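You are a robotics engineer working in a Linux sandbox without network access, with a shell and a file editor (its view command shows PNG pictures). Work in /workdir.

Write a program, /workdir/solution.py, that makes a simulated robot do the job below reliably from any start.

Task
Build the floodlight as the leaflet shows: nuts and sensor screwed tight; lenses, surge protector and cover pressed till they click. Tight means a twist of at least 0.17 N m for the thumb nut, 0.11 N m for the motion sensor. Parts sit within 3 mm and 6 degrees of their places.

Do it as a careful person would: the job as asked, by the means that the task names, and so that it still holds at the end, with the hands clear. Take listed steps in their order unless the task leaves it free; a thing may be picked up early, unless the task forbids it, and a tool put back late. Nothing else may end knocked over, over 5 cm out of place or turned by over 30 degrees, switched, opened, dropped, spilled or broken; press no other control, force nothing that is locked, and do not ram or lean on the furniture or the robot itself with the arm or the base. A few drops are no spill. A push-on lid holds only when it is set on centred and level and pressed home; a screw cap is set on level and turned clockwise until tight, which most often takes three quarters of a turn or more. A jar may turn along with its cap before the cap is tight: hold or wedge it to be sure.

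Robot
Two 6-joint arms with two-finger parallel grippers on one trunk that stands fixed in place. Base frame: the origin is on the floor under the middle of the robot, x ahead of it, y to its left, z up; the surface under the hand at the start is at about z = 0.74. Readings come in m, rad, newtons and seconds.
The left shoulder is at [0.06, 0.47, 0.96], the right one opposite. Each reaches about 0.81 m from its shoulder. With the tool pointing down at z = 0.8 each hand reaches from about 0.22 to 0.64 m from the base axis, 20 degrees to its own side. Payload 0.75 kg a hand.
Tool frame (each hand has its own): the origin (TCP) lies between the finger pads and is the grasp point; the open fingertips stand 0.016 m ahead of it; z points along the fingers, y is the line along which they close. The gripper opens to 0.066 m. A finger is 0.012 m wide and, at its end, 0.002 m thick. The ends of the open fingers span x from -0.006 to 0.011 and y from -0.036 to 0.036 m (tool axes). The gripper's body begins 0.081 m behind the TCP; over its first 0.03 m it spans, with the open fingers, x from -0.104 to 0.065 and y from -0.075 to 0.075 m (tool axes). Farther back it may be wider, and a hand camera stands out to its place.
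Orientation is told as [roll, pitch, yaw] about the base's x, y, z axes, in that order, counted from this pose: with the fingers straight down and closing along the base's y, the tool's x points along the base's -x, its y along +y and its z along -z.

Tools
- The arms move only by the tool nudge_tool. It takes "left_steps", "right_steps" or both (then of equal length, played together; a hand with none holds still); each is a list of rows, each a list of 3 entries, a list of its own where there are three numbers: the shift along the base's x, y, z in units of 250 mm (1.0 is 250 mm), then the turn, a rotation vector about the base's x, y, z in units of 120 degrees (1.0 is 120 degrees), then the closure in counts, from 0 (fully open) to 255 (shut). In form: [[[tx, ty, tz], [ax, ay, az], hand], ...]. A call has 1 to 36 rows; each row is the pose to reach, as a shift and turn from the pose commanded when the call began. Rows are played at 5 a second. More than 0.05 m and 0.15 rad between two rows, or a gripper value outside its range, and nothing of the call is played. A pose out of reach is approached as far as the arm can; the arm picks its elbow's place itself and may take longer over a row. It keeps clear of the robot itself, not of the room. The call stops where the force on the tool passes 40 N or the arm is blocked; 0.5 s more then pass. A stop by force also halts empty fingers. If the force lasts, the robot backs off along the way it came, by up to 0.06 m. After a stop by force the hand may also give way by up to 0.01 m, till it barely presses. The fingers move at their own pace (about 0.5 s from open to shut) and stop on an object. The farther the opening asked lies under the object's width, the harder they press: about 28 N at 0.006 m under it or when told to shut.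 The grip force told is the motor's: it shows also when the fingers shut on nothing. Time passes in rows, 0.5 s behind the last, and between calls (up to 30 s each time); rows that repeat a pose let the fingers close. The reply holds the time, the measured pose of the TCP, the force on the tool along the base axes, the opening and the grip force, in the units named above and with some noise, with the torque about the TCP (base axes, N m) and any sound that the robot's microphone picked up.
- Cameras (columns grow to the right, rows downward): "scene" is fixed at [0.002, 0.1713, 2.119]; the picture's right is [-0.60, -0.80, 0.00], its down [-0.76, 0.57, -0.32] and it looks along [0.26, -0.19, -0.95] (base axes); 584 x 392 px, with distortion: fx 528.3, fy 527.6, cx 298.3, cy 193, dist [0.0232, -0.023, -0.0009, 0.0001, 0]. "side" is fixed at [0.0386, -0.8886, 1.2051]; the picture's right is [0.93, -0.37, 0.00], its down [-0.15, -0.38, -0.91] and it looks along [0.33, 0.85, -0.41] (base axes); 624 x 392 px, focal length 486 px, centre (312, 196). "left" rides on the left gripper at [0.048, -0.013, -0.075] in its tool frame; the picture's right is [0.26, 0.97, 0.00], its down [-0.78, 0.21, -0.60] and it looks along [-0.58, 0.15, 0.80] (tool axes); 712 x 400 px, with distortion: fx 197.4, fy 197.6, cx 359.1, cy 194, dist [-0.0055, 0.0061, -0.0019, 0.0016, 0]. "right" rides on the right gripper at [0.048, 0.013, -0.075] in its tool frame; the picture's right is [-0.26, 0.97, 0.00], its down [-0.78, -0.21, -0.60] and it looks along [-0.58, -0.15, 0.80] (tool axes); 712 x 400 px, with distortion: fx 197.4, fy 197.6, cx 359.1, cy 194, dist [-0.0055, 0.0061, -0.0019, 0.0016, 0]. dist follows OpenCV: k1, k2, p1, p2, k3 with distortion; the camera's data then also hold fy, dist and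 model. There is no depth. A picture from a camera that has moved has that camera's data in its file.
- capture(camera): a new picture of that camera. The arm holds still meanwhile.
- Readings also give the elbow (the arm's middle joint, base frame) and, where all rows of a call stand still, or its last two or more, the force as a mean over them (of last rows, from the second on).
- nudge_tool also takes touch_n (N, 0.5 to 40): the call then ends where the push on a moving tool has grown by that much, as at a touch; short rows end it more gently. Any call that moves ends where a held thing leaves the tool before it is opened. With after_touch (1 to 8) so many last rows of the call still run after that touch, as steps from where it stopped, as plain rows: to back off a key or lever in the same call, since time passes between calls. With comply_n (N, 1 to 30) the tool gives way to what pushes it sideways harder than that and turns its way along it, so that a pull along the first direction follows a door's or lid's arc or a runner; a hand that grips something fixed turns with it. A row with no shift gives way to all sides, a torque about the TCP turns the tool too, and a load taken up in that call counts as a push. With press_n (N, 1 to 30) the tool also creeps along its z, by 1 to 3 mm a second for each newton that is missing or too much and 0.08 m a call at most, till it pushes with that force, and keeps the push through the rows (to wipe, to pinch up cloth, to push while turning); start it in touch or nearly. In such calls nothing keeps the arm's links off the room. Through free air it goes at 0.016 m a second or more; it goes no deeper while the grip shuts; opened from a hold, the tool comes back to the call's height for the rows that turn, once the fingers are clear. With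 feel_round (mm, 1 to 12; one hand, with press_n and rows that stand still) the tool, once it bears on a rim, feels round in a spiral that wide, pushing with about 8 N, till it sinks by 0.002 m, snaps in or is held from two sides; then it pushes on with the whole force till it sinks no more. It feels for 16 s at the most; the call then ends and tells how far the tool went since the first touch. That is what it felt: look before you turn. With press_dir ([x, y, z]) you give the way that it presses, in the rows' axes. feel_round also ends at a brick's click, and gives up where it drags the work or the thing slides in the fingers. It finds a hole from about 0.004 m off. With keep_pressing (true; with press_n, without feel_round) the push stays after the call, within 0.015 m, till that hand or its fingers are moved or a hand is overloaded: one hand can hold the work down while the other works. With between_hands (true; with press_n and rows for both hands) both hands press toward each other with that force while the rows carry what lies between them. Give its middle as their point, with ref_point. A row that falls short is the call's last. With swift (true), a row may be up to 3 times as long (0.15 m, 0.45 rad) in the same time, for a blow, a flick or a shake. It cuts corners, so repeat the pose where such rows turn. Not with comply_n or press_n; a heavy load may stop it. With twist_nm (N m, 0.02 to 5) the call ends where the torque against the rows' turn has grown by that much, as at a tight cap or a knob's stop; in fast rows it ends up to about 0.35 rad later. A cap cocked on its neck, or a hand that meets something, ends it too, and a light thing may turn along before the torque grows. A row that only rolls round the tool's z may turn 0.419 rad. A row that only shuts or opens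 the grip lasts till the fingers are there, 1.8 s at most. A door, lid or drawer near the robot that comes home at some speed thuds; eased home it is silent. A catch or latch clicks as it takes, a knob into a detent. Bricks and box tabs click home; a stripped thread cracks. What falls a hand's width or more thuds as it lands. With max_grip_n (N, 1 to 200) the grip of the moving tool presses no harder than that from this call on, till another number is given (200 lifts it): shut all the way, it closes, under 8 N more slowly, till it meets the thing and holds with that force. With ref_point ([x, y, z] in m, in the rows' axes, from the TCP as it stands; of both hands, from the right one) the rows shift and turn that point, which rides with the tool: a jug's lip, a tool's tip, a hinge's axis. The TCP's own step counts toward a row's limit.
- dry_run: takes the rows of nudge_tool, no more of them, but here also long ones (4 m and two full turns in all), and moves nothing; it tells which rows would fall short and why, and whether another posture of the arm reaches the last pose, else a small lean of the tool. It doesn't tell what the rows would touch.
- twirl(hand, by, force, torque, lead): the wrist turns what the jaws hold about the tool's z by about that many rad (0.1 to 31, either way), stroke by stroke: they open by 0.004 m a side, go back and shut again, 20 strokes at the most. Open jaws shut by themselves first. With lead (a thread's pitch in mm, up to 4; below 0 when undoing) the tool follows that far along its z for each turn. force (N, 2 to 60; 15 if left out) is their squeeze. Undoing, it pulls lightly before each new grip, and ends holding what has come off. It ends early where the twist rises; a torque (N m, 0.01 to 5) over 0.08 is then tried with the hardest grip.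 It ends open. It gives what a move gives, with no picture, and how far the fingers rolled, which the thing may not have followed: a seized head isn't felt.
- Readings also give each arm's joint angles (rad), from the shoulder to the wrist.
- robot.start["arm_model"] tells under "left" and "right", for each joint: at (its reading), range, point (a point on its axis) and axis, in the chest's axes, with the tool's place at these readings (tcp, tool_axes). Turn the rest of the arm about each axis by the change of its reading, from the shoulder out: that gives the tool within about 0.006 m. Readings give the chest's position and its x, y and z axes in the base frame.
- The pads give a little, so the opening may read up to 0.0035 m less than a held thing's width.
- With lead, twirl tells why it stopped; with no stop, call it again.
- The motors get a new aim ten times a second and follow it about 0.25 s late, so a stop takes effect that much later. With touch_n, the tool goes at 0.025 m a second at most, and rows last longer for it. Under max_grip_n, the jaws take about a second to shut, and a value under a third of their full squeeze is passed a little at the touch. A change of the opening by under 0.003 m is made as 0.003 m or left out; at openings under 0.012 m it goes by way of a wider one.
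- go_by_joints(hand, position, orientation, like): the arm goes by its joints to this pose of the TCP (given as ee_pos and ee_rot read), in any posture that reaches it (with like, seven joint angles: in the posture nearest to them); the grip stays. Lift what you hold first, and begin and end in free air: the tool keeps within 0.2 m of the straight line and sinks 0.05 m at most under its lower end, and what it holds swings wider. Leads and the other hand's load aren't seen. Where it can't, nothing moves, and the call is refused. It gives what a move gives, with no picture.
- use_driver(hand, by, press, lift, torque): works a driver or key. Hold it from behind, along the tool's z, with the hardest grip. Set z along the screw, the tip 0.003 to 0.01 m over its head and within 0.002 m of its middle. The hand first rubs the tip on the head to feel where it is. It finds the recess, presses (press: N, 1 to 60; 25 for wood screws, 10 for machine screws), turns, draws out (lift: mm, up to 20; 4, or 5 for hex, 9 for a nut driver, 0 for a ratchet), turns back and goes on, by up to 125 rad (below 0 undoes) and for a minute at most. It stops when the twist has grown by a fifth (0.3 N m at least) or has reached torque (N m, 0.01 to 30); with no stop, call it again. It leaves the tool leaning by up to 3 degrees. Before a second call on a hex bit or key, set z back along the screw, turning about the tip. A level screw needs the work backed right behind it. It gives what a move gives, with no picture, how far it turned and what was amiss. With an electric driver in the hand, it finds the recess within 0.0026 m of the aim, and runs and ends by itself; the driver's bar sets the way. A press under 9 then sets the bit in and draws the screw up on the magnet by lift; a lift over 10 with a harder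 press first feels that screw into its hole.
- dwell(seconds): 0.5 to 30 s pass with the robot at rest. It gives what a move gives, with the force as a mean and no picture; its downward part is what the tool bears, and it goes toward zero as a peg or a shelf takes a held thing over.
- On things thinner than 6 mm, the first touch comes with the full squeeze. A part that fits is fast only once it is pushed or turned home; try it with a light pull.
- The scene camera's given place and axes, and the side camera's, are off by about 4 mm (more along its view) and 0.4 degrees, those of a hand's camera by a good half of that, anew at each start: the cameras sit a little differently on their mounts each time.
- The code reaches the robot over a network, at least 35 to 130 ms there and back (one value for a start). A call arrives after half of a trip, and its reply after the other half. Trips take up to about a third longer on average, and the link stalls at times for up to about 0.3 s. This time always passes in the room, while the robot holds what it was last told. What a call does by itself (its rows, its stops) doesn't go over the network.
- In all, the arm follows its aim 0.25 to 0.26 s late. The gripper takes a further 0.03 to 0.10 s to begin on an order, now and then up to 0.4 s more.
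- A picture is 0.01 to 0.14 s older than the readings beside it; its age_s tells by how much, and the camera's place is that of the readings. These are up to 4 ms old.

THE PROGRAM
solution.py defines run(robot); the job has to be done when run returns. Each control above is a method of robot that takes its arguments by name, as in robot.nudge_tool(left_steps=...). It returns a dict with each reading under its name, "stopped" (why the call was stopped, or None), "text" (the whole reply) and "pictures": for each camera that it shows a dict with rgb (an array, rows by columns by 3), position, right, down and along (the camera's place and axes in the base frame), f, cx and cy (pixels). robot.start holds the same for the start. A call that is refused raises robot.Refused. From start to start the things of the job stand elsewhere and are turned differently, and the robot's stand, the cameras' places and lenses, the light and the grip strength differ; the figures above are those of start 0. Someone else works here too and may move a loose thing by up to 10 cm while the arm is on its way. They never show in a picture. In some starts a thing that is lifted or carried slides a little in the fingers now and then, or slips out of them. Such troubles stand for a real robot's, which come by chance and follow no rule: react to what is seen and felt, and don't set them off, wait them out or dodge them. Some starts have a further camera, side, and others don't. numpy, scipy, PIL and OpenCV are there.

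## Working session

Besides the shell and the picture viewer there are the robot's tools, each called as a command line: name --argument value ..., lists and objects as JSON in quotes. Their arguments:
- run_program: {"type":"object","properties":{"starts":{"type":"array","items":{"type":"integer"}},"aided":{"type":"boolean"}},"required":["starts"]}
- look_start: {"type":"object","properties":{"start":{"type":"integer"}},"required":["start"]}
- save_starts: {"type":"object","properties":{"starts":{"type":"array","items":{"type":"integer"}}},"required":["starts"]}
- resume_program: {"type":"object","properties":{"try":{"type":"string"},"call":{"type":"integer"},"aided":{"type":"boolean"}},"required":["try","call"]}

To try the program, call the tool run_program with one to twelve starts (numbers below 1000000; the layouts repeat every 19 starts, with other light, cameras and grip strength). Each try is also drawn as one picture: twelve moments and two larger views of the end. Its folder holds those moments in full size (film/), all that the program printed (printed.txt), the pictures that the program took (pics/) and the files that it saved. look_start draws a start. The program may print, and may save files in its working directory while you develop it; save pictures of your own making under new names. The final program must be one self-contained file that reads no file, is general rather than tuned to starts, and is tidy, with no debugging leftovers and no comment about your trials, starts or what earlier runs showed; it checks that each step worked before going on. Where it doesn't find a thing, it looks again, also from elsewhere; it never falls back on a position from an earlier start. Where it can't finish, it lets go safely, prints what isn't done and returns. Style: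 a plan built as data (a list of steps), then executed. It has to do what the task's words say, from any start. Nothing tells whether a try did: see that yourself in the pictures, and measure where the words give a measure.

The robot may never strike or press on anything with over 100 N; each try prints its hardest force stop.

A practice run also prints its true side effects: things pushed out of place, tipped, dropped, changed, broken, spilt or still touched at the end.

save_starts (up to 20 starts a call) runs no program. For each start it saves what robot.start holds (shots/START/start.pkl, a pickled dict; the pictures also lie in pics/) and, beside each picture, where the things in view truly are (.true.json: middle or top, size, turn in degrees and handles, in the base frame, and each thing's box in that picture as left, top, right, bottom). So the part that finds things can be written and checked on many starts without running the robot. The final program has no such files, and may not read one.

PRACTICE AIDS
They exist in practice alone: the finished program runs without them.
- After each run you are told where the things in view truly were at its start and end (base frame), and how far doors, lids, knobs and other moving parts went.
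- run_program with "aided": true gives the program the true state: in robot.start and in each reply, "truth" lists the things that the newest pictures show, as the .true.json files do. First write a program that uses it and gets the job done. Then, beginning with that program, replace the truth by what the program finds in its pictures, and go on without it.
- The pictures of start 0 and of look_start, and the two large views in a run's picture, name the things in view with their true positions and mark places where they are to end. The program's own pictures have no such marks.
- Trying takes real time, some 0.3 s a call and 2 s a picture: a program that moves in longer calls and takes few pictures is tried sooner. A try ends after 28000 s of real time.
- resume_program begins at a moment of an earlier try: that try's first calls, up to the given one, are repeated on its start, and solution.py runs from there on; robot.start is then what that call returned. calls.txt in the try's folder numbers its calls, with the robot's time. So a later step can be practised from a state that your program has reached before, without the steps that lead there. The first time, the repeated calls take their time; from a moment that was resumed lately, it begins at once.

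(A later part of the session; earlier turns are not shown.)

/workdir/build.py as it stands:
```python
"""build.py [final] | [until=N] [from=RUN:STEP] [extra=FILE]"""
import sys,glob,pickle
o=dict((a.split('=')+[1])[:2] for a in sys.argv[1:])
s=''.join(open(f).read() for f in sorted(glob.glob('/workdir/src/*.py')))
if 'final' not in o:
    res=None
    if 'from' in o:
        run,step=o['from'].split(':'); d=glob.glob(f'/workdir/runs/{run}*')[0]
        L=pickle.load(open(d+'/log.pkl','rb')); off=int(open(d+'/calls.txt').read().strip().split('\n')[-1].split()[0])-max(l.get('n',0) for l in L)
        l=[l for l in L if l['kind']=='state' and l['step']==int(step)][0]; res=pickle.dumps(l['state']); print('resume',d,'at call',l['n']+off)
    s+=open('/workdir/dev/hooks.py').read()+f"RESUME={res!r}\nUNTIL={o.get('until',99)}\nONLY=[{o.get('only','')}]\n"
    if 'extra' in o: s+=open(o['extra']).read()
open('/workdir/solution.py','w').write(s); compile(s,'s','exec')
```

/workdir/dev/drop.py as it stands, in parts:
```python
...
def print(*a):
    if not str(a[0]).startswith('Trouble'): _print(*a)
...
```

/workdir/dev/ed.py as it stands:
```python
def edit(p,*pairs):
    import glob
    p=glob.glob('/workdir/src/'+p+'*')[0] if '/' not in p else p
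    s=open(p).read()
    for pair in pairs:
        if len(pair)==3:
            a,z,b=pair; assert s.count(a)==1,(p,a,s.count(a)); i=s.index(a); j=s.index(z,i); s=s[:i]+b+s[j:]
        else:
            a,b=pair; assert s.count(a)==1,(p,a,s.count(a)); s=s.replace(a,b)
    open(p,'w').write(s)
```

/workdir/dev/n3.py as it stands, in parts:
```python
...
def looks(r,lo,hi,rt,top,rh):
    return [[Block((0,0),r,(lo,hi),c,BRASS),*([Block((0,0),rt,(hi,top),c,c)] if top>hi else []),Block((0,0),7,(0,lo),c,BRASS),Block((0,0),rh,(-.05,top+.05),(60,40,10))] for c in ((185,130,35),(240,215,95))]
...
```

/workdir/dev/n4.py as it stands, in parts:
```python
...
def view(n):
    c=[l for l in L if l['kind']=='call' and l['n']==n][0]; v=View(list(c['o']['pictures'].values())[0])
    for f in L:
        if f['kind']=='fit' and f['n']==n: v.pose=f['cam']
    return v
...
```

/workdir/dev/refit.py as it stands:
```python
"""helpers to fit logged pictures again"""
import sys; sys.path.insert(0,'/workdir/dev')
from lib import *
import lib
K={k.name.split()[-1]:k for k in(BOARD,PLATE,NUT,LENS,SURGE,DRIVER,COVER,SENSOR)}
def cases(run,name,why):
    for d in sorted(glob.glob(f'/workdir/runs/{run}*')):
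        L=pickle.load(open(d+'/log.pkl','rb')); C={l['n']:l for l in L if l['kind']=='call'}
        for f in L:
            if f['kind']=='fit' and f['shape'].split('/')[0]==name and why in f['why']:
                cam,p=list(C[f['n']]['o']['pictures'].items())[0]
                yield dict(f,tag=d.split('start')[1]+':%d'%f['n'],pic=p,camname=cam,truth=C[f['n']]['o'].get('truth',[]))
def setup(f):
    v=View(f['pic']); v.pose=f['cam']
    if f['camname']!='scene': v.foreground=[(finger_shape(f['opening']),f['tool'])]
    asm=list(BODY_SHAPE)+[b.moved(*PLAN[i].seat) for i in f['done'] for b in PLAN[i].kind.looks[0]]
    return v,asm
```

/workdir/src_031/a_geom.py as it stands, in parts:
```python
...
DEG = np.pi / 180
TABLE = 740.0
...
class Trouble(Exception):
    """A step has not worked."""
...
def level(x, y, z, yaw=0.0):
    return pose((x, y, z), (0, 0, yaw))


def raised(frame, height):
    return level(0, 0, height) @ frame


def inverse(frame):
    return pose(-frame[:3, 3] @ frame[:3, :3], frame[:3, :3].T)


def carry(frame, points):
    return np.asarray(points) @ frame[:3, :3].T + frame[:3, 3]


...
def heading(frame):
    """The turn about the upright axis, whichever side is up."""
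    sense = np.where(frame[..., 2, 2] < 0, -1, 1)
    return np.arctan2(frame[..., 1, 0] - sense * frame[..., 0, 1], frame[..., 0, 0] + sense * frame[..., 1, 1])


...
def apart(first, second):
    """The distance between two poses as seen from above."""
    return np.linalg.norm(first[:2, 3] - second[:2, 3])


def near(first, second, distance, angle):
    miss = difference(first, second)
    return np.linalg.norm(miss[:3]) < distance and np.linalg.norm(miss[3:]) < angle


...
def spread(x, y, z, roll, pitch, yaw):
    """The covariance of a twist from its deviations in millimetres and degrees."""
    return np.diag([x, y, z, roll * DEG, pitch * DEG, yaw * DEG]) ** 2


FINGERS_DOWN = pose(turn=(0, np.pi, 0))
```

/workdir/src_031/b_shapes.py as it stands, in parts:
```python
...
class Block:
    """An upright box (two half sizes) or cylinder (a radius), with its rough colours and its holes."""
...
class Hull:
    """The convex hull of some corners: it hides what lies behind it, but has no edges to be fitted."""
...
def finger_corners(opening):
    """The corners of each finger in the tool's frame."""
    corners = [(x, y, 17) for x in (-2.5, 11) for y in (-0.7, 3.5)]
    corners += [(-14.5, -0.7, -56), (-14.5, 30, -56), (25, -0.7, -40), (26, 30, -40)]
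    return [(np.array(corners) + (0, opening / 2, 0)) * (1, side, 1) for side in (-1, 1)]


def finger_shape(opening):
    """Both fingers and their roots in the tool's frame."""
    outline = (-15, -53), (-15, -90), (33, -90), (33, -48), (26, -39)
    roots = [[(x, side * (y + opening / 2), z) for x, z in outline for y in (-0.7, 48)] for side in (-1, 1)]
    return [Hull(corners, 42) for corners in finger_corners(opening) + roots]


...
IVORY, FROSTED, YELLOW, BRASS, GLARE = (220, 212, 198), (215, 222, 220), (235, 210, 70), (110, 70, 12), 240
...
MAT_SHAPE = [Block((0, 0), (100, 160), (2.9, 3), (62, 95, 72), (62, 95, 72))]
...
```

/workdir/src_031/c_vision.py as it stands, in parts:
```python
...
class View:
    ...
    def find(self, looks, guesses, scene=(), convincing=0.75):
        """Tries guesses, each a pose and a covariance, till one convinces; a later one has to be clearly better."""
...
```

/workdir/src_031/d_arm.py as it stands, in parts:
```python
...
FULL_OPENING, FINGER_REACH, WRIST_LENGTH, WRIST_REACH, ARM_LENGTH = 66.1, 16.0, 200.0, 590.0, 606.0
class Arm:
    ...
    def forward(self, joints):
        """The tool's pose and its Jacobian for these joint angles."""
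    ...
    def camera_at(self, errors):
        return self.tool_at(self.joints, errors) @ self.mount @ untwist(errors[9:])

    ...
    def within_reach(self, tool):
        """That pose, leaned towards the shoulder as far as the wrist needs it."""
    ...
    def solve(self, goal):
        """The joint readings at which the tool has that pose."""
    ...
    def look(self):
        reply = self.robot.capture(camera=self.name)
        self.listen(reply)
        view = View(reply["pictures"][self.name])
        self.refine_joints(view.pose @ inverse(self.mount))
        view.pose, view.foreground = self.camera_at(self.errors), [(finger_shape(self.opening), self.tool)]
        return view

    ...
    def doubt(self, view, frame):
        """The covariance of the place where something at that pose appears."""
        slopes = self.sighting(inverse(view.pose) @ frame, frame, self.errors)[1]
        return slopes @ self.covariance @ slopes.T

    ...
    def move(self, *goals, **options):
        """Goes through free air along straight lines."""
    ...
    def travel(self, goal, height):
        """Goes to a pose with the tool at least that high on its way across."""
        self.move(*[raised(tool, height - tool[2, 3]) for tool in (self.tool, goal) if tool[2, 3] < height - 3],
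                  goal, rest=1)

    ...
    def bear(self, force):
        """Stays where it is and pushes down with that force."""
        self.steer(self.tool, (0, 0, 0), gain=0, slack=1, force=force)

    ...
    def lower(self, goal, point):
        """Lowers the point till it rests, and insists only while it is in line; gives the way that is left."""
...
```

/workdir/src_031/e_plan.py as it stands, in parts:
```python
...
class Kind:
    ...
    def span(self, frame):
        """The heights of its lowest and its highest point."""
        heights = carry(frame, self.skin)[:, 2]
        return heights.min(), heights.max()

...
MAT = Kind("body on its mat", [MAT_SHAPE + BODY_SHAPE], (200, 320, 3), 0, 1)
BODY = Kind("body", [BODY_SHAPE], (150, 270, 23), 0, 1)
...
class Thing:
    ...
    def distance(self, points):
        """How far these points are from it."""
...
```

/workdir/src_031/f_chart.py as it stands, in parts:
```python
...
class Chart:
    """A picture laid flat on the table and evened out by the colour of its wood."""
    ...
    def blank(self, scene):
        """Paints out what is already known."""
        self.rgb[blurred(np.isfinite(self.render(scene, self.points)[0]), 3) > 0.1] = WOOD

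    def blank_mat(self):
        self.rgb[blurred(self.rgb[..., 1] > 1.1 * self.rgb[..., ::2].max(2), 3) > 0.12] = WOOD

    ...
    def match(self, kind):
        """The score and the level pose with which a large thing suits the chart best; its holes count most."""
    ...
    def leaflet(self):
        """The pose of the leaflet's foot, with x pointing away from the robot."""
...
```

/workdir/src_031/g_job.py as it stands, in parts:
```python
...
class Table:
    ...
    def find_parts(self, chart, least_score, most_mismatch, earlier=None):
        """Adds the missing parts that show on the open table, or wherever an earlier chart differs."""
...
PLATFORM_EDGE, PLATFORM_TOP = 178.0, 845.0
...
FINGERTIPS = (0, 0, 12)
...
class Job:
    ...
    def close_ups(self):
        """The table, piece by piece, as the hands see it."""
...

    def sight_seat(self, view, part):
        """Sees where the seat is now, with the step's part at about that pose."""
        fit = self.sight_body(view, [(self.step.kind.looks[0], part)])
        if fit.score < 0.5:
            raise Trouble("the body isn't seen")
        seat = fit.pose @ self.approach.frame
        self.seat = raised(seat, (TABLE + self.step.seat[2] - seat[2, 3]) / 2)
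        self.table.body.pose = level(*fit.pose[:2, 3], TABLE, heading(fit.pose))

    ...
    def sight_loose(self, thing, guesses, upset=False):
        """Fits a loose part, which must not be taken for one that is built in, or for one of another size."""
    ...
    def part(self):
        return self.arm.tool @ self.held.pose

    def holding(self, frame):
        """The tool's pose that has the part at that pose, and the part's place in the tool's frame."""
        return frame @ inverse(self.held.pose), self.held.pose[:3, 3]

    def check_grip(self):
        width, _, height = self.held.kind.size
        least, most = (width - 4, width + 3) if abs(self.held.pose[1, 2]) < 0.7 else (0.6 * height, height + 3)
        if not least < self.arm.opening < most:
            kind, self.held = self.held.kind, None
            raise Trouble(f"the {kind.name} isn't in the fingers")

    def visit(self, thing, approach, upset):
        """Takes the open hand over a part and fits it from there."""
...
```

```bash
cd /workdir && ./lg 031_start86 3 4 "xxx" | awk '$1>=270 && $1<=348' | cut -c1-190
```

```text
 270 414.2 st 4 [-0.7 -0.4 8.5 -0. ] e [0 -12 1 1 9 5] F [-5 -8 17] z 48.6 true [1.2 -0.2 -0.6 0. 137. ]
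 270 414.2 LEFT 7.33
 271 415.5 st 0 [-0.2 -0. 0.2 -0.1] e [1 15 4 0 5 7] F [-6 -8 1] z 48.8 true [1.5 -0.1 -0.8 0. 137. ]
 272 416.7 open (0,) 23.90 11.50
 273 419.2 turn -2.81 2.81 g 11.60 w 23.9 tq -0.00 e [1 14 8 -2 1 0] at [0.1 -1.2 6.9] [0.5 -0.5 4.9 0. -22. ]
 274 420.4 open (40.5,) 41.00 0.00
 275 421.2 st 0 [-0. -0. -0. -0.] e [1 14 8 -2 1 0] F [-6 -7 0] z 48.3 true [0.4 0.4 -1.3 0. -22. ]
 276 425.0 turn 5.40 2.81 g 0.10 w 41.0 tq -0.07 e [0 15 1 -1 5 7] at [0.3 -0.5 8. ] [0.5 -0.5 4.9 0. -22. ]
 277 425.0 fit body 0.72 [0.8 -0.6 -0.3 -0.7 0.3 0.2]
 278 428.0 st [-0.7 -0.3 -3.7 0.1] e [1 10 2 0 3 5] F [-6 -7 3] z 42.0 true [0.9 1. 5. 0. -22. ]
 279 429.2 st [-1.2 -1.1 -4.3 0. ] e [1 42 0 2 6 4] F [12 15 -5] z 41.4 true [1.4 1.8 5.6 0. -22. ]
 280 430.1 st [0.1 -0.8 -0.7 0. ] e [0 41 4 -1 4 4] F [11 13 -5] z 45.0 true [0. 1.4 2. 0. -22. ]
 281 431.1 st 0 [-0.1 1.2 0.1 0. ] e [1 24 3 2 0 3] F [6 6 -1] z 45.1 true [0.1 0.2 1.9 0. -22. ]
 282 433.4 open (0,) 23.90 7.60
 283 437.0 turn -5.41 8.21 g 9.30 w 23.9 tq 0.01 e [3 23 7 0 0 -1] at [-0.8 -0.6 4.3] [-0.5 0.1 5.6 0. 33. ]
 284 438.3 open (40.5,) 41.00 0.00
 285 439.3 st [-0.2 -0.9 -4.4 -0.1] e [2 42 6 -2 -2 5] F [9 12 -6] z 45.8 true [-0.7 1. 1.2 0. 33. ]
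 286 440.1 st [-0.7 -1.2 -2. -0.1] e [3 47 2 -3 6 6] F [0 1 -8] z 48.2 true [-0.3 1.4 -1.2 0. 33. ]
 287 441.2 st 0 [1.5 2. 4.4 0.1] e [2 17 0 -3 6 5] F [-10 -14 0] z 52.6 true [-1.9 -0.8 -5.6 0. 33. ]
 288 444.9 turn 5.41 8.21 g 0.10 w 41.0 tq -0.10 e [2 18 5 -3 3 10] at [0.7 0.3 10.4] [-0.5 0.1 5.6 0. 33. ]
 289 444.9 fit body 0.70 [-0.3 -0. -0.4 -0.6 0.2 0.1]
 290 447.2 st [-0.3 -0.1 -0.5 0.3] e [1 5 3 2 3 3] F [0 2 4] z 45.2 true [-0.1 0.8 1.8 0. 33. ]
 291 448.0 st 0 [-0.4 -0.4 -1.1 0.1] e [1 14 7 0 0 3] F [3 4 1] z 44.1 true [0.3 1.2 2.9 0. 33. ]
 292 450.3 open (0,) 23.90 8.30
 293 453.9 turn -5.41 13.63 g 9.00 w 23.9 tq 0.08 e [2 16 4 -2 5 -8] at [-0.2 -1.2 3.2] [-0.1 0.3 4.6 0. 90. ]
 294 455.1 open (40.5,) 41.00 0.10
 295 456.2 st [-0.2 -0.4 -4.7 -0.2] e [2 42 1 -2 3 1] F [11 17 -6] z 45.5 true [-0.4 0.7 0.5 0. 90. ]
 296 457.1 st [0.7 0.6 0.1 -0.2] e [1 41 3 -2 -1 3] F [12 16 -6] z 50.3 true [-1.3 -0.3 -4.3 0. 90. ]
 297 458.1 st 0 [-1. -1.1 -1.9 0. ] e [2 24 10 -3 -5 4] F [1 2 -2] z 48.4 true [-0.2 0.9 -2.4 0. 90. ]
 298 461.8 turn 5.41 13.63 g 0.10 w 41.0 tq -0.07 e [1 23 7 0 3 7] at [-0.5 -1.4 9.3] [-0.1 0.3 4.6 0. 90. ]
 299 461.8 fit body 0.73 [-0. -0.2 -0.1 -0.7 0.3 0.1]
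 300 464.0 st [-0.7 -1.1 -2.3 0.1] e [1 7 7 -1 4 6] F [-5 -6 3] z 43.5 true [0.4 2.1 2.5 0. 90. ]
 301 464.9 st [-0.4 -1. -2.6 0.1] e [1 15 6 -1 8 4] F [-4 -5 1] z 43.2 true [0.2 2.1 2.8 0. 90. ]
 302 465.9 st [0.2 0. -1.7 0.1] e [2 38 4 -3 6 5] F [-2 -3 -5] z 44.1 true [-0.5 1. 1.9 0. 90. ]
 303 466.7 st 0 [0.8 1.1 -0. -0. ] e [2 25 2 -3 5 5] F [4 7 -1] z 44.1 true [-1.3 -0.1 1.9 0. 90. ]
 304 469.0 open (0,) 23.90 9.10
 305 472.6 turn -5.41 19.03 g 8.80 w 23.9 tq 0.04 e [3 23 12 -1 -1 -4] at [-0.8 0. 1.7] [0. 0.5 3.5 0. 137. ]
 306 473.9 open (40.5,) 41.00 0.10
 307 474.9 st [-0.1 0.7 -2.7 0. ] e [3 38 10 -1 -5 4] F [7 12 -7] z 47.6 true [-0.4 -0.2 -2.6 0. 137. ]
 308 476.1 st 0 [-0.1 -0.7 -2. 0.1] e [2 23 19 0 -11 0] F [3 4 -4] z 45.6 true [-0.3 0.5 -0.6 0. 137. ]
 309 477.2 st [-1.1 -1.6 -2.6 -0.1] e [2 41 14 0 0 3] F [1 2 -8] z 47.7 true [0.7 2.2 -2.7 0. 137. ]
 310 478.2 st 0 [1.4 1.6 1.4 0. ] e [2 24 10 -1 2 3] F [1 2 -2] z 49.1 true [-0.8 0.5 -4.1 0. 137. ]
 311 481.9 turn 5.41 19.03 g 0.00 w 41.0 tq -0.04 e [1 23 10 0 -2 4] at [0.3 0.8 8.9] [0. 0.5 3.5 0. 137. ]
 312 481.9 fit body 0.73 [-0.1 0. -0.3 -0.5 0.2 0. ]
 313 484.2 st [0.3 -0.6 -1.3 0.1] e [1 2 15 -1 -7 1] F [-4 -6 3] z 44.5 true [-0.4 1.7 0.5 0. 137. ]
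 314 485.1 st 0 [-0.7 -0.8 0.8 -0. ] e [1 15 10 -2 3 3] F [-10 -14 0] z 45.3 true [0.4 2.6 -0.3 0. 137. ]
 315 487.3 open (0,) 24.30 8.80
 316 491.0 turn -5.41 24.44 g 9.20 w 24.3 tq 0.03 e [2 16 13 0 -3 -3] at [-0.2 -1. 3.7] [0.2 0.6 2.5 0. -173. ]
 317 492.2 open (40.5,) 40.30 0.00
 318 493.4 st [-0.7 -1.6 -3.5 -0. ] e [2 44 6 -2 5 2] F [1 1 -8] z 46.8 true [0.6 2.3 -2.8 0. -173. ]
 319 494.5 st 0 [1.6 1.9 0.4 0. ] e [1 24 5 -2 3 2] F [-4 -6 -1] z 47.2 true [-1.1 0.2 -3.2 0. -173. ]
 320 498.1 turn 5.41 24.44 g 0.00 w 40.3 tq -0.08 e [1 23 6 -2 2 7] at [0.7 0.7 6.7] [0.2 0.6 2.5 0. -173. ]
 321 498.1 fit body 0.72 [0.1 -0. -0.6 -0.4 0.2 0. ]
 322 500.1 st [-0.3 -0.7 -0.9 0.1] e [2 22 13 -2 -5 7] F [11 15 -1] z 44.9 true [0.2 1.9 -0.9 0. -173. ]
 323 501.0 st 0 [-0.5 -1.3 0.1 0.1] e [1 22 13 -3 0 6] F [-7 -9 -2] z 45.0 true [0.7 3.3 -1. 0. -173. ]
 324 501.9 st [-0.4 -1. 0.5 0.1] e [1 21 11 -4 6 6] F [-7 -9 -1] z 46.2 true [0.3 2.3 -2.2 0. -173. ]
 325 502.7 st [0.1 -0.6 1.1 0.1] e [1 21 8 -6 10 6] F [-7 -9 -1] z 46.8 true [-0.3 1.9 -2.8 0. -173. ]
 326 503.5 st 0 [0.5 1.5 1.2 -0. ] e [1 22 3 -2 10 4] F [-6 -8 0] z 48.0 true [-0.7 0.3 -4. 0. -173. ]
 327 505.6 open (0,) 24.30 8.40
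 328 507.7 TEXT nudge_tool ['stopped in row 7 (right hand): the held thing left the tool; the commanded pose is now the measured one']
 329 508.5 TROUBLE the right arm has stopped in row 7 (right hand): the held thing left the tool; the commanded pose is now the measured one
 330 509.6 st 1 [4.2 -5.5 6.8 21.1] e [0 -5 8 0 8 -2] F [-10 -14 12] z 46.2 true [2.9 14.2 -2.2 0. 110. ]
 331 510.4 st 1 [4.2 -5.5 6.8 21.2] e [-1 -5 6 2 10 -5] F [-8 -9 13] z 46.2 true [3. 14.2 -2.2 0. 110. ]
 331 510.4 LEFT 11.64
 332 511.4 st 0 [-0.1 -0.1 0.1 0. ] e [0 15 6 1 6 -4] F [-10 -14 1]
 333 512.9 open (22.4,) 22.40 0.00
 334 514.7 mv r [391. -31. 845.] miss [-0.5 0.2 -2.8 0. 0. 0.1] e [2 36 21 0 -8 -2]
 335 519.0 mv r [297. -599. 1014.] miss [-3.2 1.5 4.3 -0.3 -0.8 -0.1] e [-1 -1 11 2 3 0]
 336 519.0 fit body 0.56 [3.7 7.4 -0. -0. 0. -1.9]
 336 519.0 SURVEY 10 of 10 [] body [423. -114.8 0.5] []
 336 519.0 PICK thumb nut [385. -27. 782.] tilt 0 right lean 0 yaw 45.52 cost 1.59
 337 524.9 mv r [385. -29. 857.] miss [1.5 0.7 -1.6 0. 0.1 0.1] e [-3 13 6 1 2 -4]
 338 524.9 fit nut/0 0.86 [-1.3 11.3 1. 0. 0. 0. ]
 338 524.9 found 0.86 [392.2 -18.2 783. ] slant 0 true [0.3 0. 1. 0. 110. ]
 339 526.9 mv r [392. -19. 818.] miss [0.1 -0.8 -2.7 -0.2 0. 0.2] e [1 9 17 -2 -2 -3]
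 340 526.9 fit nut/0 0.91 [0.1 -0.8 1.7 0. -0. 0. ]
 340 526.9 found 0.91 [391.7 -18.8 784.7] slant 0 true [0.8 0.7 -0.7 0. 110. ]
 341 528.4 mv r [392. -19. 808.] miss [0.3 -0.3 -0.6 0.1 -0.1 0. ] e [-1 2 11 0 -8 -1]
 342 529.3 st [-0.1 -1.1 0.6 0.1] e [-1 4 10 -1 -2 -3] F [-2 -4 4]
 343 530.3 st [0. 0.2 -0.7 0.1] e [-1 17 9 -1 -5 -4] F [2 2 0]
 344 531.2 st 0 [-0.7 -1. 0.3 -0.1] e [-1 17 9 0 4 -3] F [-10 -15 0]
 345 532.6 open (0,) 23.90 32.80
 346 534.1 TEXT nudge_tool ['stopped in row 5 (right hand): the force on the tool passed its limit at 40 N (the readings are from after the stop); the commanded pose is now the measured one'
 347 535.0 TROUBLE the right arm has stopped in row 5 (right hand): the force on the tool passed its limit at 40 N (the readings are from after the stop); the commanded pose is now the measu
 347 535.0 PUT [288. -24. 740.] tilt 0
 348 536.6 TEXT nudge_tool ['stopped in row 4 (right hand): the force on the tool passed its limit at 40 N (the readings are from after the stop); the commanded pose is now the measured one'
```

```bash
cd /workdir/dev && cat > n6.py <<'EOF'
from t2 import *
import collections
rng=np.random.default_rng(0); W=[]
for run in ('029','031'):
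  S=collections.defaultdict(list)
  for f in cases(run,'body','sight_seat'): S[f['tag'].split(':')[0]+f['camname'][0]].append(f)
  for k,F in S.items():
    s=np.array([f['score'] for f in F]); w=[]
    for f in [F[i] for i in rng.permutation(len(F))[:3]]:
        v,asm=setup(f); a=rng.uniform(0,6.3); r=rng.uniform(20,70); g=level(r*np.cos(a),r*np.sin(a),0)@f['pose']
        fit=v.find([asm],[(g,f['cov']+spread(w,w,1,.3,.3,w/3)) for w in (0,6,14)],[(MAT_SHAPE,f['mat'])]); w.append((round(fit.score,2),round(apart(fit.pose,f['pose']))))
    print(k,len(s),np.percentile(s,[0,10,50]).round(2),[(float(a),b) for a,b in w])
EOF
python3 n6.py
```

```text
60l 31 [0.66 0.71 0.75] [(0.48, 13), (0.2, 24), (0.7, 0)]
60r 27 [0.69 0.69 0.83] [(0.76, 0), (0.66, 0), (0.12, 56)]
61l 47 [0.72 0.78 0.85] [(0.18, 55), (0.82, 0), (0.1, 60)]
61r 2 [0.72 0.72 0.74] [(0.72, 0), (0.16, 62)]
62l 29 [0.68 0.71 0.79] [(0.36, 15), (0.26, 29), (0.5, 4)]
62r 23 [0.76 0.78 0.82] [(0.57, 16), (0.83, 0), (0.12, 64)]
63l 11 [0.72 0.75 0.79] [(0.28, 21), (0.29, 14), (0.28, 53)]
63r 41 [0.65 0.68 0.82] [(0.08, 49), (0.59, 30), (0.82, 0)]
64l 25 [0.73 0.76 0.8 ] [(0.59, 4), (0.63, 0), (0.77, 0)]
64r 27 [0.65 0.74 0.8 ] [(0.35, 3), (0.79, 0), (0.77, 0)]
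65l 26 [0.75 0.76 0.81] [(0.74, 0), (0.81, 0), (0.74, 0)]
65r 24 [0.7  0.73 0.83] [(0.47, 60), (0.52, 30), (0.32, 56)]
66l 46 [0.74 0.76 0.8 ] [(0.1, 56), (0.11, 47), (0.12, 63)]
66r 5 [0.75 0.75 0.76] [(0.72, 0), (0.14, 64), (0.77, 0)]
67l 3 [0.73 0.73 0.75] [(0.18, 40), (0.12, 65), (0.42, 52)]
67r 49 [0.69 0.71 0.83] [(0.79, 0), (0.69, 0), (0.81, 0)]
68l 52 [0.72 0.73 0.77] [(0.6, 59), (0.56, 27), (0.4, 50)]
68r 4 [0.78 0.78 0.81] [(0.78, 0), (0.28, 14), (0.75, 0)]
69l 21 [0.71 0.73 0.8 ] [(0.85, 0), (0.46, 13), (0.39, 60)]
69r 43 [0.8  0.83 0.86] [(0.1, 48), (0.84, 0), (0.81, 0)]
70l 18 [0.69 0.71 0.77] [(0.25, 49), (0.19, 29), (0.75, 0)]
70r 20 [0.7  0.71 0.77] [(0.31, 72), (0.28, 28), (0.16, 62)]
71l 31 [0.71 0.73 0.8 ] [(0.52, 4), (0.88, 0), (0.81, 0)]
71r 20 [0.68 0.7  0.78] [(0.09, 65), (0.24, 59), (0.71, 0)]
80l 56 [0.5  0.62 0.72] [(0.43, 18), (0.59, 0), (0.47, 47)]
80r 2 [0.67 0.67 0.7 ] [(0.29, 64), (0.7, 0)]
81l 27 [0.74 0.79 0.83] [(0.67, 0), (0.51, 5), (0.31, 21)]
81r 23 [0.69 0.72 0.8 ] [(0.77, 0), (0.62, 60), (0.73, 0)]
82l 8 [0.72 0.72 0.8 ] [(0.16, 58), (0.5, 27), (0.5, 5)]
82r 41 [0.67 0.69 0.83] [(0.51, 29), (0.38, 27), (0.88, 0)]
83l 28 [0.7  0.71 0.75] [(0.6, 30), (0.3, 18), (0.2, 56)]
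83r 27 [0.61 0.71 0.84] [(0.08, 57), (0.67, 0), (0.21, 63)]
84l 25 [0.74 0.77 0.82] [(0.79, 0), (0.34, 39), (0.31, 27)]
84r 28 [0.64 0.67 0.78] [(0.85, 0), (0.77, 0), (0.76, 0)]
85l 48 [0.72 0.77 0.82] [(0.46, 0), (0.67, 0), (0.84, 0)]
85r 4 [0.78 0.78 0.83] [(0.84, 0), (0.43, 60), (0.77, 0)]
86l 3 [0.75 0.76 0.78] [(0.21, 62), (0.28, 34), (0.47, 4)]
86r 22 [0.7  0.72 0.82] [(0.15, 53), (0.32, 35), (0.79, 0)]
87l 16 [0.76 0.76 0.81] [(0.47, 31), (0.49, 31), (0.41, 61)]
87r 11 [0.69 0.7  0.93] [(0.9, 0), (0.63, 60), (0.42, 27)]
88l 16 [0.77 0.78 0.82] [(0.48, 29), (0.8, 0), (0.41, 18)]
88r 20 [0.76 0.78 0.81] [(0.75, 0), (0.75, 0), (0.21, 53)]
89l 25 [0.73 0.77 0.81] [(0.27, 59), (0.06, 50), (0.65, 0)]
89r 27 [0.66 0.72 0.8 ] [(0.22, 54), (0.32, 54), (0.78, 0)]
90l 29 [0.75 0.77 0.83] [(0.66, 0), (0.83, 0), (0.1, 48)]
90r 20 [0.62 0.76 0.81] [(0.75, 0), (0.21, 65), (0.77, 0)]
91l 43 [0.66 0.76 0.79] [(0.63, 0), (0.29, 43), (0.74, 0)]
91r 6 [0.67 0.67 0.7 ] [(0.09, 50), (0.42, 28), (0.68, 0)]
```

```bash
cd /workdir && for d in runs/029_* runs/031_*; do echo -n "${d##*start}: "; sed '/STEP 0/q' $d/log.txt | awk '/fit body/{printf "%s ",$5}'; echo -n " | scene min "; grep -B1 SURVEY $d/log.txt | awk '/fit body/{print $5}' | sort -n | head -1; done; for k in board plate nut lens protector driver cover sensor; do echo -n "$k: "; cat runs/029_*/log.txt runs/031_*/log.txt | awk -v k=$k '$3=="fit" && index($4,k)==1 && $5>0.35{print $5}' | sort -n | head -12 | tr '\n' ' '; echo; done
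```

```text
60: 0.80 0.97 0.95 0.89 0.92 0.97 0.94 0.93 0.81 0.91 0.93  | scene min 0.66
61: 0.82 0.89 0.95 0.89 0.92 0.96 0.93 0.94 0.79 0.92 0.94  | scene min 0.67
62: 0.78 0.91 0.94 0.90 0.91 0.97 0.85 0.87 0.78 0.87 0.91  | scene min 0.53
63: 0.79 0.88 0.94 0.87 0.92 0.97 0.89 0.92 0.82 0.90 0.93  | scene min 0.63
64: 0.78 0.94 0.93 0.86 0.91 0.97 0.83 0.91 0.78 0.88 0.94  | scene min 0.59
65: 0.79 0.93 0.91 0.81 0.88 0.95 0.87 0.92 0.80 0.89 0.94  | scene min 0.66
66: 0.77 0.87 0.96 0.91 0.92 0.96 0.80 0.94 0.89 0.91 0.93  | scene min 0.60
67: 0.78 0.92 0.92 0.86 0.91 0.97 0.82 0.85 0.77 0.87 0.89  | scene min 0.58
68: 0.75 0.88 0.94 0.93 0.93 0.96 0.85 0.92 0.78 0.89 0.92  | scene min 0.61
69: 0.75 0.90 0.95 0.89 0.93 0.96 0.85 0.94 0.78 0.91 0.93  | scene min 0.52
70: 0.77 0.82 0.88 0.81 0.85 0.95 0.82 0.87 0.71 0.85 0.89  | scene min 0.60
71: 0.83 0.87 0.92 0.82 0.90 0.97 0.86 0.95 0.83 0.90 0.94  | scene min 0.72
80: 0.80 0.86 0.93 0.89 0.90 0.96 0.77 0.87 0.71 0.86 0.92  | scene min 0.58
81: 0.82 0.88 0.92 0.84 0.89 0.95 0.86 0.94 0.81 0.91 0.94  | scene min 0.66
82: 0.82 0.93 0.95 0.90 0.92 0.96 0.95 0.93 0.84 0.90 0.93  | scene min 0.72
83: 0.78 0.95 0.95 0.87 0.92 0.98 0.80 0.87 0.75 0.85 0.90  | scene min 0.62
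84: 0.79 0.87 0.90 0.79 0.87 0.95 0.87 0.93 0.79 0.88 0.94  | scene min 0.62
85: 0.83 0.89 0.92 0.88 0.91 0.96 0.83 0.91 0.77 0.89 0.92  | scene min 0.69
86: 0.77 0.94 0.92 0.88 0.92 0.97 0.82 0.87 0.78 0.86 0.91  | scene min 0.55
87: 0.83 0.84 0.88 0.88 0.90 0.96 0.92 0.95 0.80 0.92 0.95  | scene min 0.65
88: 0.79 0.88 0.93 0.84 0.91 0.97 0.88 0.95 0.80 0.91 0.94  | scene min 0.57
89: 0.86 0.87 0.93 0.83 0.91 0.96 0.85 0.94 0.80 0.91 0.94  | scene min 0.75
90: 0.77 0.88 0.92 0.85 0.90 0.96 0.84 0.87 0.76 0.87 0.93  | scene min 0.62
91: 0.72 0.90 0.87 0.83 0.87 0.94 0.97 0.94 0.81 0.89 0.95  | scene min 0.60
board: 0.91 0.93 0.93 0.93 0.94 0.94 0.95 0.95 0.95 0.95 0.95 0.96 
plate: 0.42 0.68 0.71 0.72 0.73 0.74 0.74 0.74 0.74 0.76 0.76 0.78 
nut: 0.69 0.70 0.71 0.71 0.71 0.72 0.74 0.76 0.76 0.76 0.76 0.76 
lens: 0.38 0.48 0.49 0.49 0.50 0.51 0.52 0.52 0.53 0.57 0.57 0.57 
protector: 0.74 0.76 0.76 0.78 0.78 0.79 0.80 0.81 0.85 0.85 0.85 0.85 
driver: 0.67 0.75 0.83 0.83 0.84 0.84 0.85 0.86 0.86 0.87 0.87 0.87 
cover: 0.85 0.85 0.85 0.86 0.86 0.86 0.86 0.87 0.87 0.88 0.88 0.88 
sensor: 0.71 0.75 0.78 0.78 0.79 0.79 0.80 0.80 0.81 0.81 0.82 0.82 
```

```bash
cd /workdir && grep -A1 -E "fit lens/0 0\.(3[5-9]|[45])" runs/029_*/log.txt runs/031_*/log.txt | grep -v "^--" | sed -e 's/  */ /g' -e 's/runs.//' -e 's/.log.txt//' | cut -c1-150 | head -50
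```

```text
029_start65: 375 568.3 fit lens/0 0.57 [ 0. -0. -0. -0. 0. -0.]
029_start65- 375 568.3 held [-0.2 0.1 24.5] part [-38.5 -31.2 52. -0.3 0.8 -0.2] true [ -0.3 0.8 0. 1. -50. ]
029_start69: 491 648.6 fit lens/0 0.50 [-0.1 -0.4 -0.7 -0. 0. -0. ]
029_start69- 491 648.6 held [ 0.7 -0.4 25.4] part [-38.1 -0.9 49.8 -0.1 -0.4 0.2] true [ 0.1 0.6 -1.8 15. 21. ]
029_start69: 501 659.4 fit lens/0 0.53 [-0.1 -0. 1.1 5.4 -0.1 -0. ]
029_start69- 501 659.4 TROUBLE the lens sits askew in the fingers
029_start70: 458 670.8 fit lens/0 0.52 [ 1. 0.8 0.1 6.3 -0.4 -0. ]
029_start70- 458 670.8 found [ 396. -127.2 761.2] slant 0 true [ 0.9 -1.4 -2.2 90. -133. ]
029_start70: 464 677.2 fit lens/0 0.38 [-0. 1.2 0.3 0. 0. 0. ]
029_start70- 464 677.2 TROUBLE the lens sits askew in the fingers
029_start70: 481 706.2 fit lens/0 0.51 [ 1.5 1.7 -0.1 1.4 -7.3 -0. ]
029_start70- 481 706.2 found [ 417.3 -240. 738.5] slant 0 true [ 0.7 -1.6 -3.5 90. 128. ]
029_start70: 491 718.4 fit lens/0 0.48 [ 0.2 1.2 0.5 -0. 0. 0. ]
029_start70- 491 718.4 held [ 0.3 -0.2 25.6] part [-35.4 -58.8 66.2 0.1 -0.3 -0.2] true [ -0.5 -2.5 -3.2 91. -157. ]
029_start70: 493 721.7 fit lens/0 0.52 [ 0.1 0.1 0.2 -0. 0. -0. ]
029_start70- 493 721.7 held [ 0.1 -0.3 25.4] part [-35.5 -58.9 53.3 0.1 -0. -0.1] true [ -0.4 -2.5 -4.3 91. -157. ]
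029_start70: 511 739.7 fit lens/0 0.57 [ 0.1 -0.1 0.2 0. 0. 0. ]
029_start70- 511 739.7 held [ 0.2 -0.3 25.1] part [-36.8 -60.3 53.1 0.1 0.1 0.1] true [ -1. -2.7 -4.1 92. -158. ]
029_start70: 551 803.9 fit lens/0 0.57 [ 0.6 2. -1.5 9.1 -4.3 -0. ]
029_start70- 551 803.9 found [ 416.9 -205.8 738.2] slant 0 true [ 1.1 0.2 -3.2 90. 129. ]
029_start70: 553 805.7 fit lens/0 0.49 [ 1.1 1. 0.2 -2.2 -4.4 0. ]
029_start70- 553 805.7 TROUBLE the lens isn't where it was seen
029_start70: 562 821.8 fit lens/0 0.49 [ 0.4 2.8 0.6 8.7 -0.7 0. ]
029_start70- 562 821.8 TROUBLE the lens isn't where it was seen
```

```bash
cd /workdir/dev && cat > e_32.py <<'EOF'
from ed import edit
edit('b',
('''NUT_LOOKS = [[''','''LENS_LOOKS''',
'''NUT_LOOKS = [[Block((0, 0), 12.15, (5, 12.2), top, BRASS), Block((0, 0), 11.3, (12.2, 13), top, top),
              Block((0, 0), 7, (0, 5), top, BRASS), Block((0, 0), 3, (-0.05, 13.05), (60, 40, 10))]
             for top in ((185, 130, 35), (240, 215, 95), GLARE)]
'''),
('''    return [Hull(corners, 42) for corners in finger_corners(opening) + roots]
''','''    return [Hull(corners, 42) for corners in finger_corners(opening) + roots]


def hand_points(tool, opening):
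    """Points on the outside of the fingers and on the gripper's body."""
    fingers = [(x, opening / 2 + 3 + 0.37 * back, FINGER_REACH - back)
               for back in (0, 8, 16, 23, 30, 50) for x in (-3 - back / 6, 3.5, 10 + back / 4)]
    housing = [(65, 18, -85), (57, 18, -81), (24, 75, -81), (-24, 75, -81), (26, 59, -55), (-26, 59, -55),
               (-60, 30, -95), (-104, 30, -100), (-104, 10, -100), (-104, 30, -140), (80, 40, -130), (80, 13, -130),
               (24, 75, -110), (-24, 75, -110)]
    points = np.array([(x, side * y, z, 1) for x, y, z in fingers + housing for side in (-1, 1)])
    return points @ tool[..., :3, :].swapaxes(-1, -2)


def platform_distance(points):
    """How far these points keep off the platform that the arms stand on, which overhangs the table."""
    return np.maximum(points[..., 0] - PLATFORM_EDGE, np.abs(points[..., 2] - 806) - 39).min(-1)
'''),
('''
LEAFLET_SHAPE =''','''FULL_OPENING, FINGER_REACH, PLATFORM_EDGE = 66.1, 16.0, 178.0

PLATFORM_SHAPE = [Hull(list(itertools.product((-150, PLATFORM_EDGE), (-600, 600), (768, 832))), 60)]
LEAFLET_SHAPE ='''))
edit('d',
('''FULL_OPENING, FINGER_REACH, WRIST_LENGTH, WRIST_REACH, ARM_LENGTH = 66.1, 16.0, 200.0, 590.0, 606.0''',
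 '''WRIST_LENGTH, WRIST_REACH, ARM_LENGTH = 200.0, 590.0, 606.0'''),
('''    # senses
''','''    def posture(self, goal):
        """The joint readings for that pose, drawn away from the platform as far as the hand needs it."""
        opening = FULL_OPENING * (1 - self.closure / 255) or self.opening
        for way in itertools.count(0, 2):
            tool = self.within_reach(level(way, 0, 0) @ goal)
            joints = self.solve(tool)
            if platform_distance(hand_points(np.array([tool, self.forward(joints)[0]]), opening)).min() > 3:
                return joints

    # senses
'''),
('''        view.pose, view.foreground = self.camera_at(self.errors), [(finger_shape(self.opening), self.tool)]
        return view
''','''        self.place(view)
        return view

    def place(self, view):
        """Tells a view where it truly is, and what of the robot is in its way."""
        view.pose = self.camera_at(self.errors)
        view.foreground = [(finger_shape(self.opening), self.tool), (PLATFORM_SHAPE, np.eye(4))]
'''),
('''        view.pose, view.foreground = self.camera_at(self.errors), [(finger_shape(self.opening), self.tool)]
''','''        self.place(view)
'''),
('''self.aim = self.aim, self.solve(self.within_reach(goal))''','''self.aim = self.aim, self.posture(goal)'''))
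edit('e',('STUD_Z, 8.1,','STUD_Z, 8.5,'))
edit('g',
('''PLATFORM_EDGE, PLATFORM_TOP = 178.0, 845.0
''',''),
('''def hand_points(''','''@dataclass
class Approach''',''),
('''        if self.body and chart.view.fit(self.assembly, self.body.pose, doubt / 9).score > 0.4:
            return
        chart.blank([(LEAFLET_SHAPE, self.leaflet.pose)] if self.leaflet else [])
        kind = replace(BODY, looks=[self.assembly]) if self.body else MAT
        if self.body:
            chart.blank_mat()
        fit = chart.view.fit(kind.looks[0], chart.match(kind)[1], doubt)
        if fit.score > 0.4:
''','''        fit = self.body and chart.view.fit(self.assembly, self.body.pose, doubt / 9)
        if not fit or fit.score < 0.45:
            chart.blank([(LEAFLET_SHAPE, self.leaflet.pose)] if self.leaflet else [])
            kind = replace(BODY, looks=[self.assembly]) if self.body else MAT
            if self.body:
                chart.blank_mat()
            fit = chart.view.fit(kind.looks[0], chart.match(kind)[1], doubt)
        if fit.score > 0.45 and not (self.body and near(fit.pose, self.body.pose, 3, 1.5 * DEG)):
'''),
('''[:, 0, 3] < PLATFORM_EDGE + 8
''','''[:, 0, 3] - PLATFORM_EDGE < max(8, 60 - 2 * (foot[0] - PLATFORM_EDGE))
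'''),
('ATTEMPTS = 12','ATTEMPTS = 16'),
('''PROBES = [''','''OUTLOOKS = [(300, 380, -160), (300, 130, -160), (280, 120, 0), (400, 150, 0), (440, 400, 0), (280, 400, 0)]
PROBES = ['''),
('''            for x, y in ((280, 400), (440, 400), (400, 150), (280, 120)):
                arm.travel(level(x, y * side, TABLE + 190) @ FINGERS_DOWN, TABLE + 170)
                yield Chart(arm.look(), (x + 60, y * side), (170, 200))
''','''            for x, y, yaw in OUTLOOKS:
                outlook = level(x, y * side, TABLE + 190, yaw * side * DEG)
                arm.travel(outlook @ FINGERS_DOWN, TABLE + 170)
                yield Chart(arm.look(), carry(outlook, (60, 0, 0))[:2], (170, 200))
'''),
('''        charts = itertools.chain(map(Chart, [view]), self.close_ups())
        while not any(thing.kind is kind for thing in table.loose):
            chart = next(charts, None)
''','''        strict, lax = itertools.tee(itertools.chain(map(Chart, [view]), self.close_ups()))
        charts = itertools.chain(zip(strict, itertools.repeat(5)), zip(lax, itertools.repeat(15)))
        while not any(thing.kind is kind for thing in table.loose):
            chart, most_mismatch = next(charts, (None, 0))
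'''),
('''table.find_parts(chart, 0.65, 15)''','''table.find_parts(chart, 0.65, most_mismatch)'''),
('''        if fit.score < 0.5:
            raise Trouble("the body isn't seen")''','''        if fit.score < 0.42:
            raise Trouble("the body isn't seen")'''),
('near(fit.pose, part, 5, 4 * DEG)','near(fit.pose, part, 5, 5 * DEG)'),
('''    def sight_loose(self, thing, guesses, upset=False):''','''    def sight_loose(self, view, thing, guesses, upset=False):'''),
('''kind, table, view, expected = thing.kind, self.table, self.arm.look(), guesses[0][0]''','''kind, table, expected = thing.kind, self.table, guesses[0][0]'''),
('''        """Takes the open hand over a part and fits it from there."""''','''        """Takes the open hand over a part and fits it from there, and the body too if that is near."""'''),
('''        flat = level(*frame[:3, 3], heading(frame)) if''','''        view = arm.look()
        if self.table.body.distance(frame[:3, 3]) < 30:
            with contextlib.suppress(Trouble):
                self.sight_seat(view, frame)
        flat = level(*frame[:3, 3], heading(frame)) if'''),
('''self.sight_loose(thing, [*guesses''','''self.sight_loose(view, thing, [*guesses'''),
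('''        frame = self.sight_loose(thing, [(fit.pose, 2 * fit.covariance + kind.doubt(1.5, 1.5, 1, 0.1, 0.1, 1))]).pose
''','''        doubt = 2 * fit.covariance + kind.doubt(1.5, 1.5, 1, 0.1, 0.1, 1)
        frame = self.sight_loose(arm.look(), thing, [(fit.pose, doubt)]).pose
'''),
('''            arm.lower(frame @ hold, FINGERTIPS)
''','''            arm.lower(frame @ hold, FINGERTIPS)
            arm.bear(0)
'''),
('''frame[:3, 3])[::2]
        self.check_grip()
''','''frame[:3, 3])[::2]
        self.check_grip()
        overhang = PLATFORM_EDGE - carry(frame, kind.skin)[:, 0].min()
        if overhang > 0:
            arm.move(level(overhang + 8, 0, 3) @ arm.tool, step=7)
'''),
('''            fit = self.visit(thing, start, free and step.kind in self.upset)
''','''            self.approach, self.seat = replace(end, frame=inverse(self.table.body.pose) @ end.frame), end.frame
            fit = self.visit(thing, start, free and step.kind in self.upset)
'''),
('''            self.approach, self.seat = replace(end, frame=inverse(self.table.body.pose) @ end.frame), end.frame
            at_seat = last and apart(fit.pose, end.frame) < 8
''','''            at_seat = last and apart(fit.pose, self.seat) < 8
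'''),
('''            if self.turned > 2 * free:
''','''            if self.turned > 2 * free:
                self.turned = 0.0
'''),
('''        """Leaves the hand empty and clear."""
        if self.held and self.arm.opening > 5:
            if self.placed:
                with contextlib.suppress(Trouble):
                    self.arm.lower(*self.holding(self.seat))
            else:
''','''        """Leaves the hand empty and clear; a part that can't be carried off is let down where it is."""
        if self.held and self.arm.opening > 5:
            if self.placed:
                with contextlib.suppress(Trouble):
                    self.arm.lower(*self.holding(raised(self.part(), TABLE - self.held.kind.span(self.part())[0])))
            else:
                self.placed = True
'''))
EOF
python3 e_32.py && cd .. && python3 build.py from=031_start88:7 && grep -n "platform_distance\|PLATFORM_TOP" src/*.py
```

```text
resume /workdir/runs/031_start88 at call 421
src/b_shapes.py:155:def platform_distance(points):
src/d_arm.py:104:            if platform_distance(hand_points(np.array([tool, self.forward(joints)[0]]), opening)).min() > 3:
src/g_job.py:205:        clear = (platform_distance(points) > 4) & (platform_distance(carry(as_read, points)) > 7)
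```

resume_program --try "031_start88" --call 421 --aided true

```text
start 88: the program ran to its end; ended at 609 s after 4 calls; force stops 0; side effects: none; picture: runs/033_start88/film.png
truly, at the start (base frame, m): diode board middle [0.342, 0.202, 0.757], turned 0.0 degrees; lens plate middle [0.34, 0.269, 0.759], turned 4.0 degrees; lamp driver middle [0.534, -0.103, 0.751], turned 6.0 degrees; thumb nut middle [0.248, 0.033, 0.746], turned 36.0 degrees; thumb nut middle [0.209, 0.097, 0.746], turned 82.0 degrees; frosted lens middle [0.227, -0.238, 0.749], turned 132.0 degrees; frosted lens middle [0.53, -0.016, 0.749], turned 154.0 degrees; frosted lens middle [0.262, -0.362, 0.749], turned -145.0 degrees; frosted lens middle [0.443, -0.306, 0.749], turned -38.0 degrees; frosted lens middle [0.283, -0.485, 0.749], turned -138.0 degrees; surge protector middle [0.342, -0.329, 0.752], turned 171.0 degrees; gear cover middle [0.413, -0.419, 0.755], turned 93.0 degrees; motion sensor middle [0.537, -0.281, 0.755], turned -60.0 degrees; floodlight body middle [0.372, -0.051, 0.766], turned -90.0 degrees; leaflet middle [0.697, -0.072, 0.873], turned -91.0 degrees
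truly, at the end (base frame, m): diode board middle [0.336, -0.059, 0.774], turned -90.0 degrees; lens plate middle [0.336, -0.061, 0.779], turned -90.0 degrees; lamp driver middle [0.534, -0.103, 0.751], turned 6.0 degrees; thumb nut middle [0.336, -0.148, 0.788], turned 21.0 degrees; thumb nut middle [0.336, 0.028, 0.788], turned -179.0 degrees; frosted lens middle [0.179, -0.204, 0.749], turned 123.0 degrees; frosted lens middle [0.53, -0.016, 0.749], turned 154.0 degrees; frosted lens middle [0.336, -0.091, 0.785], turned -98.0 degrees; frosted lens middle [0.336, -0.061, 0.785], turned 7.0 degrees; frosted lens middle [0.336, -0.121, 0.785], turned -54.0 degrees; surge protector middle [0.342, -0.329, 0.752], turned 171.0 degrees; gear cover middle [0.413, -0.419, 0.755], turned 93.0 degrees; motion sensor middle [0.537, -0.281, 0.755], turned -60.0 degrees; floodlight body middle [0.373, -0.051, 0.766], turned -90.0 degrees; open polybag middle [0.363, 0.91, 0.779]
~~~~^^^^^^^^^^^^^^^^^^^^^^^^^^^^^^^^^^^^^^^^^^^^^^^^^^^
  File "solution.py", line 1711, in g
    if after: after(self,r,*a,**k)
              ~~~~~^^^^^^^^^^^^^^^
  File "solution.py", line 1733, in <lambda>
    wrap(Job,'sight_loose',lambda j,r,t,*a,**k: say('  found %.2f'%r.score,r.pose[:3,3].round(1),'slant %.0f'%(slant(r.pose)/DEG),'true',true_of(t.kind,r.pose)))
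                                                                                                                                                 ^^^^^^
AttributeError: 'View' object has no attribute 'kind'. Did you mean: 'find'?

calls 4 clock 608.6
```

```bash
cd /workdir && cat runs/033_start88/log.txt | head -8 | cut -c1-200; sed -i "s/wrap(Job,'sight_loose',lambda j,r,t,/wrap(Job,'sight_loose',lambda j,r,v,t,/" dev/hooks.py && python3 build.py from=031_start88:7 until=9
```

```text
   0    0.0 STEP 7 lens
   1  598.5     mv r [ 297. -599. 1011.] miss [-2.9  0.5  1.4 -0.4 -0.4  0.2] e [ 1  6 14 -4 -3 -3]
   2  598.5   fit body 0.59 [-0.8  0.1 -0.   0.   0.  -0.1]
   2  598.5  SURVEY 6 of 6  [] body [373.1 -63.7   0.2] []
   2  598.5  PICK lens [ 228. -240.  740.] tilt 0 right lean 0 yaw 165.00 cost 3.73
   3  608.6     mv r [ 232. -242.  822.] miss [ 1.3 -1.4  0.7  0.   0.   0.2] e [ -7   1   5   1   2 -12]
   4  608.6   fit lens/0 0.95 [18.7 54.4  1.   1.1 -0.   0. ]
   4  608.6 Traceback (most recent call last):
resume /workdir/runs/031_start88 at call 421
```

resume_program --try "031_start88" --call 421 --aided true

```text
start 88: the program ran to its end; ended at 943 s after 115 calls; force stops 0; side effects: none; picture: runs/034_start88/film.png
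truly, at the start (base frame, m): diode board middle [0.342, 0.202, 0.757], turned 0.0 degrees; lens plate middle [0.34, 0.269, 0.759], turned 4.0 degrees; lamp driver middle [0.534, -0.103, 0.751], turned 6.0 degrees; thumb nut middle [0.248, 0.033, 0.746], turned 36.0 degrees; thumb nut middle [0.209, 0.097, 0.746], turned 82.0 degrees; frosted lens middle [0.227, -0.238, 0.749], turned 132.0 degrees; frosted lens middle [0.53, -0.016, 0.749], turned 154.0 degrees; frosted lens middle [0.262, -0.362, 0.749], turned -145.0 degrees; frosted lens middle [0.443, -0.306, 0.749], turned -38.0 degrees; frosted lens middle [0.283, -0.485, 0.749], turned -138.0 degrees; surge protector middle [0.342, -0.329, 0.752], turned 171.0 degrees; gear cover middle [0.413, -0.419, 0.755], turned 93.0 degrees; motion sensor middle [0.537, -0.281, 0.755], turned -60.0 degrees; floodlight body middle [0.372, -0.051, 0.766], turned -90.0 degrees; leaflet middle [0.697, -0.072, 0.873], turned -91.0 degrees
truly, at the end (base frame, m): diode board middle [0.336, -0.059, 0.774], turned -90.0 degrees; lens plate middle [0.336, -0.061, 0.779], turned -90.0 degrees; lamp driver middle [0.534, -0.103, 0.751], turned 6.0 degrees; thumb nut middle [0.336, -0.148, 0.788], turned 21.0 degrees; thumb nut middle [0.336, 0.028, 0.788], turned -179.0 degrees; frosted lens middle [0.179, -0.204, 0.749], turned 123.0 degrees; frosted lens middle [0.53, -0.016, 0.749], turned 154.0 degrees; frosted lens middle [0.336, -0.091, 0.785], turned -98.0 degrees; frosted lens middle [0.336, -0.061, 0.785], turned 7.0 degrees; frosted lens middle [0.336, -0.121, 0.785], turned -54.0 degrees; surge protector middle [0.342, -0.329, 0.752], turned 171.0 degrees; gear cover middle [0.413, -0.419, 0.755], turned 93.0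 degrees; motion sensor middle [0.537, -0.281, 0.755], turned -60.0 degrees; open polybag middle [0.363, 0.91, 0.779]
Trouble: the lens isn't where it was seen
Trouble: the lens isn't where it was seen
Trouble: the lens isn't where it was seen
Trouble: the lens isn't where it was seen
Trouble: the lens isn't where it was seen
Trouble: the lens isn't where it was seen
Trouble: the lens isn't where it was seen
Trouble: the lens isn't where it was seen
Trouble: the lens isn't where it was seen
Trouble: the lens isn't where it was seen
Trouble: the lens isn't where it was seen
Trouble: the lens isn't where it was seen
Trouble: the lens isn't where it was seen
Trouble: the lens isn't where it was seen
Trouble: the lens isn't where it was seen
Trouble: the lens isn't where it was seen
calls 115 clock 943.1
```

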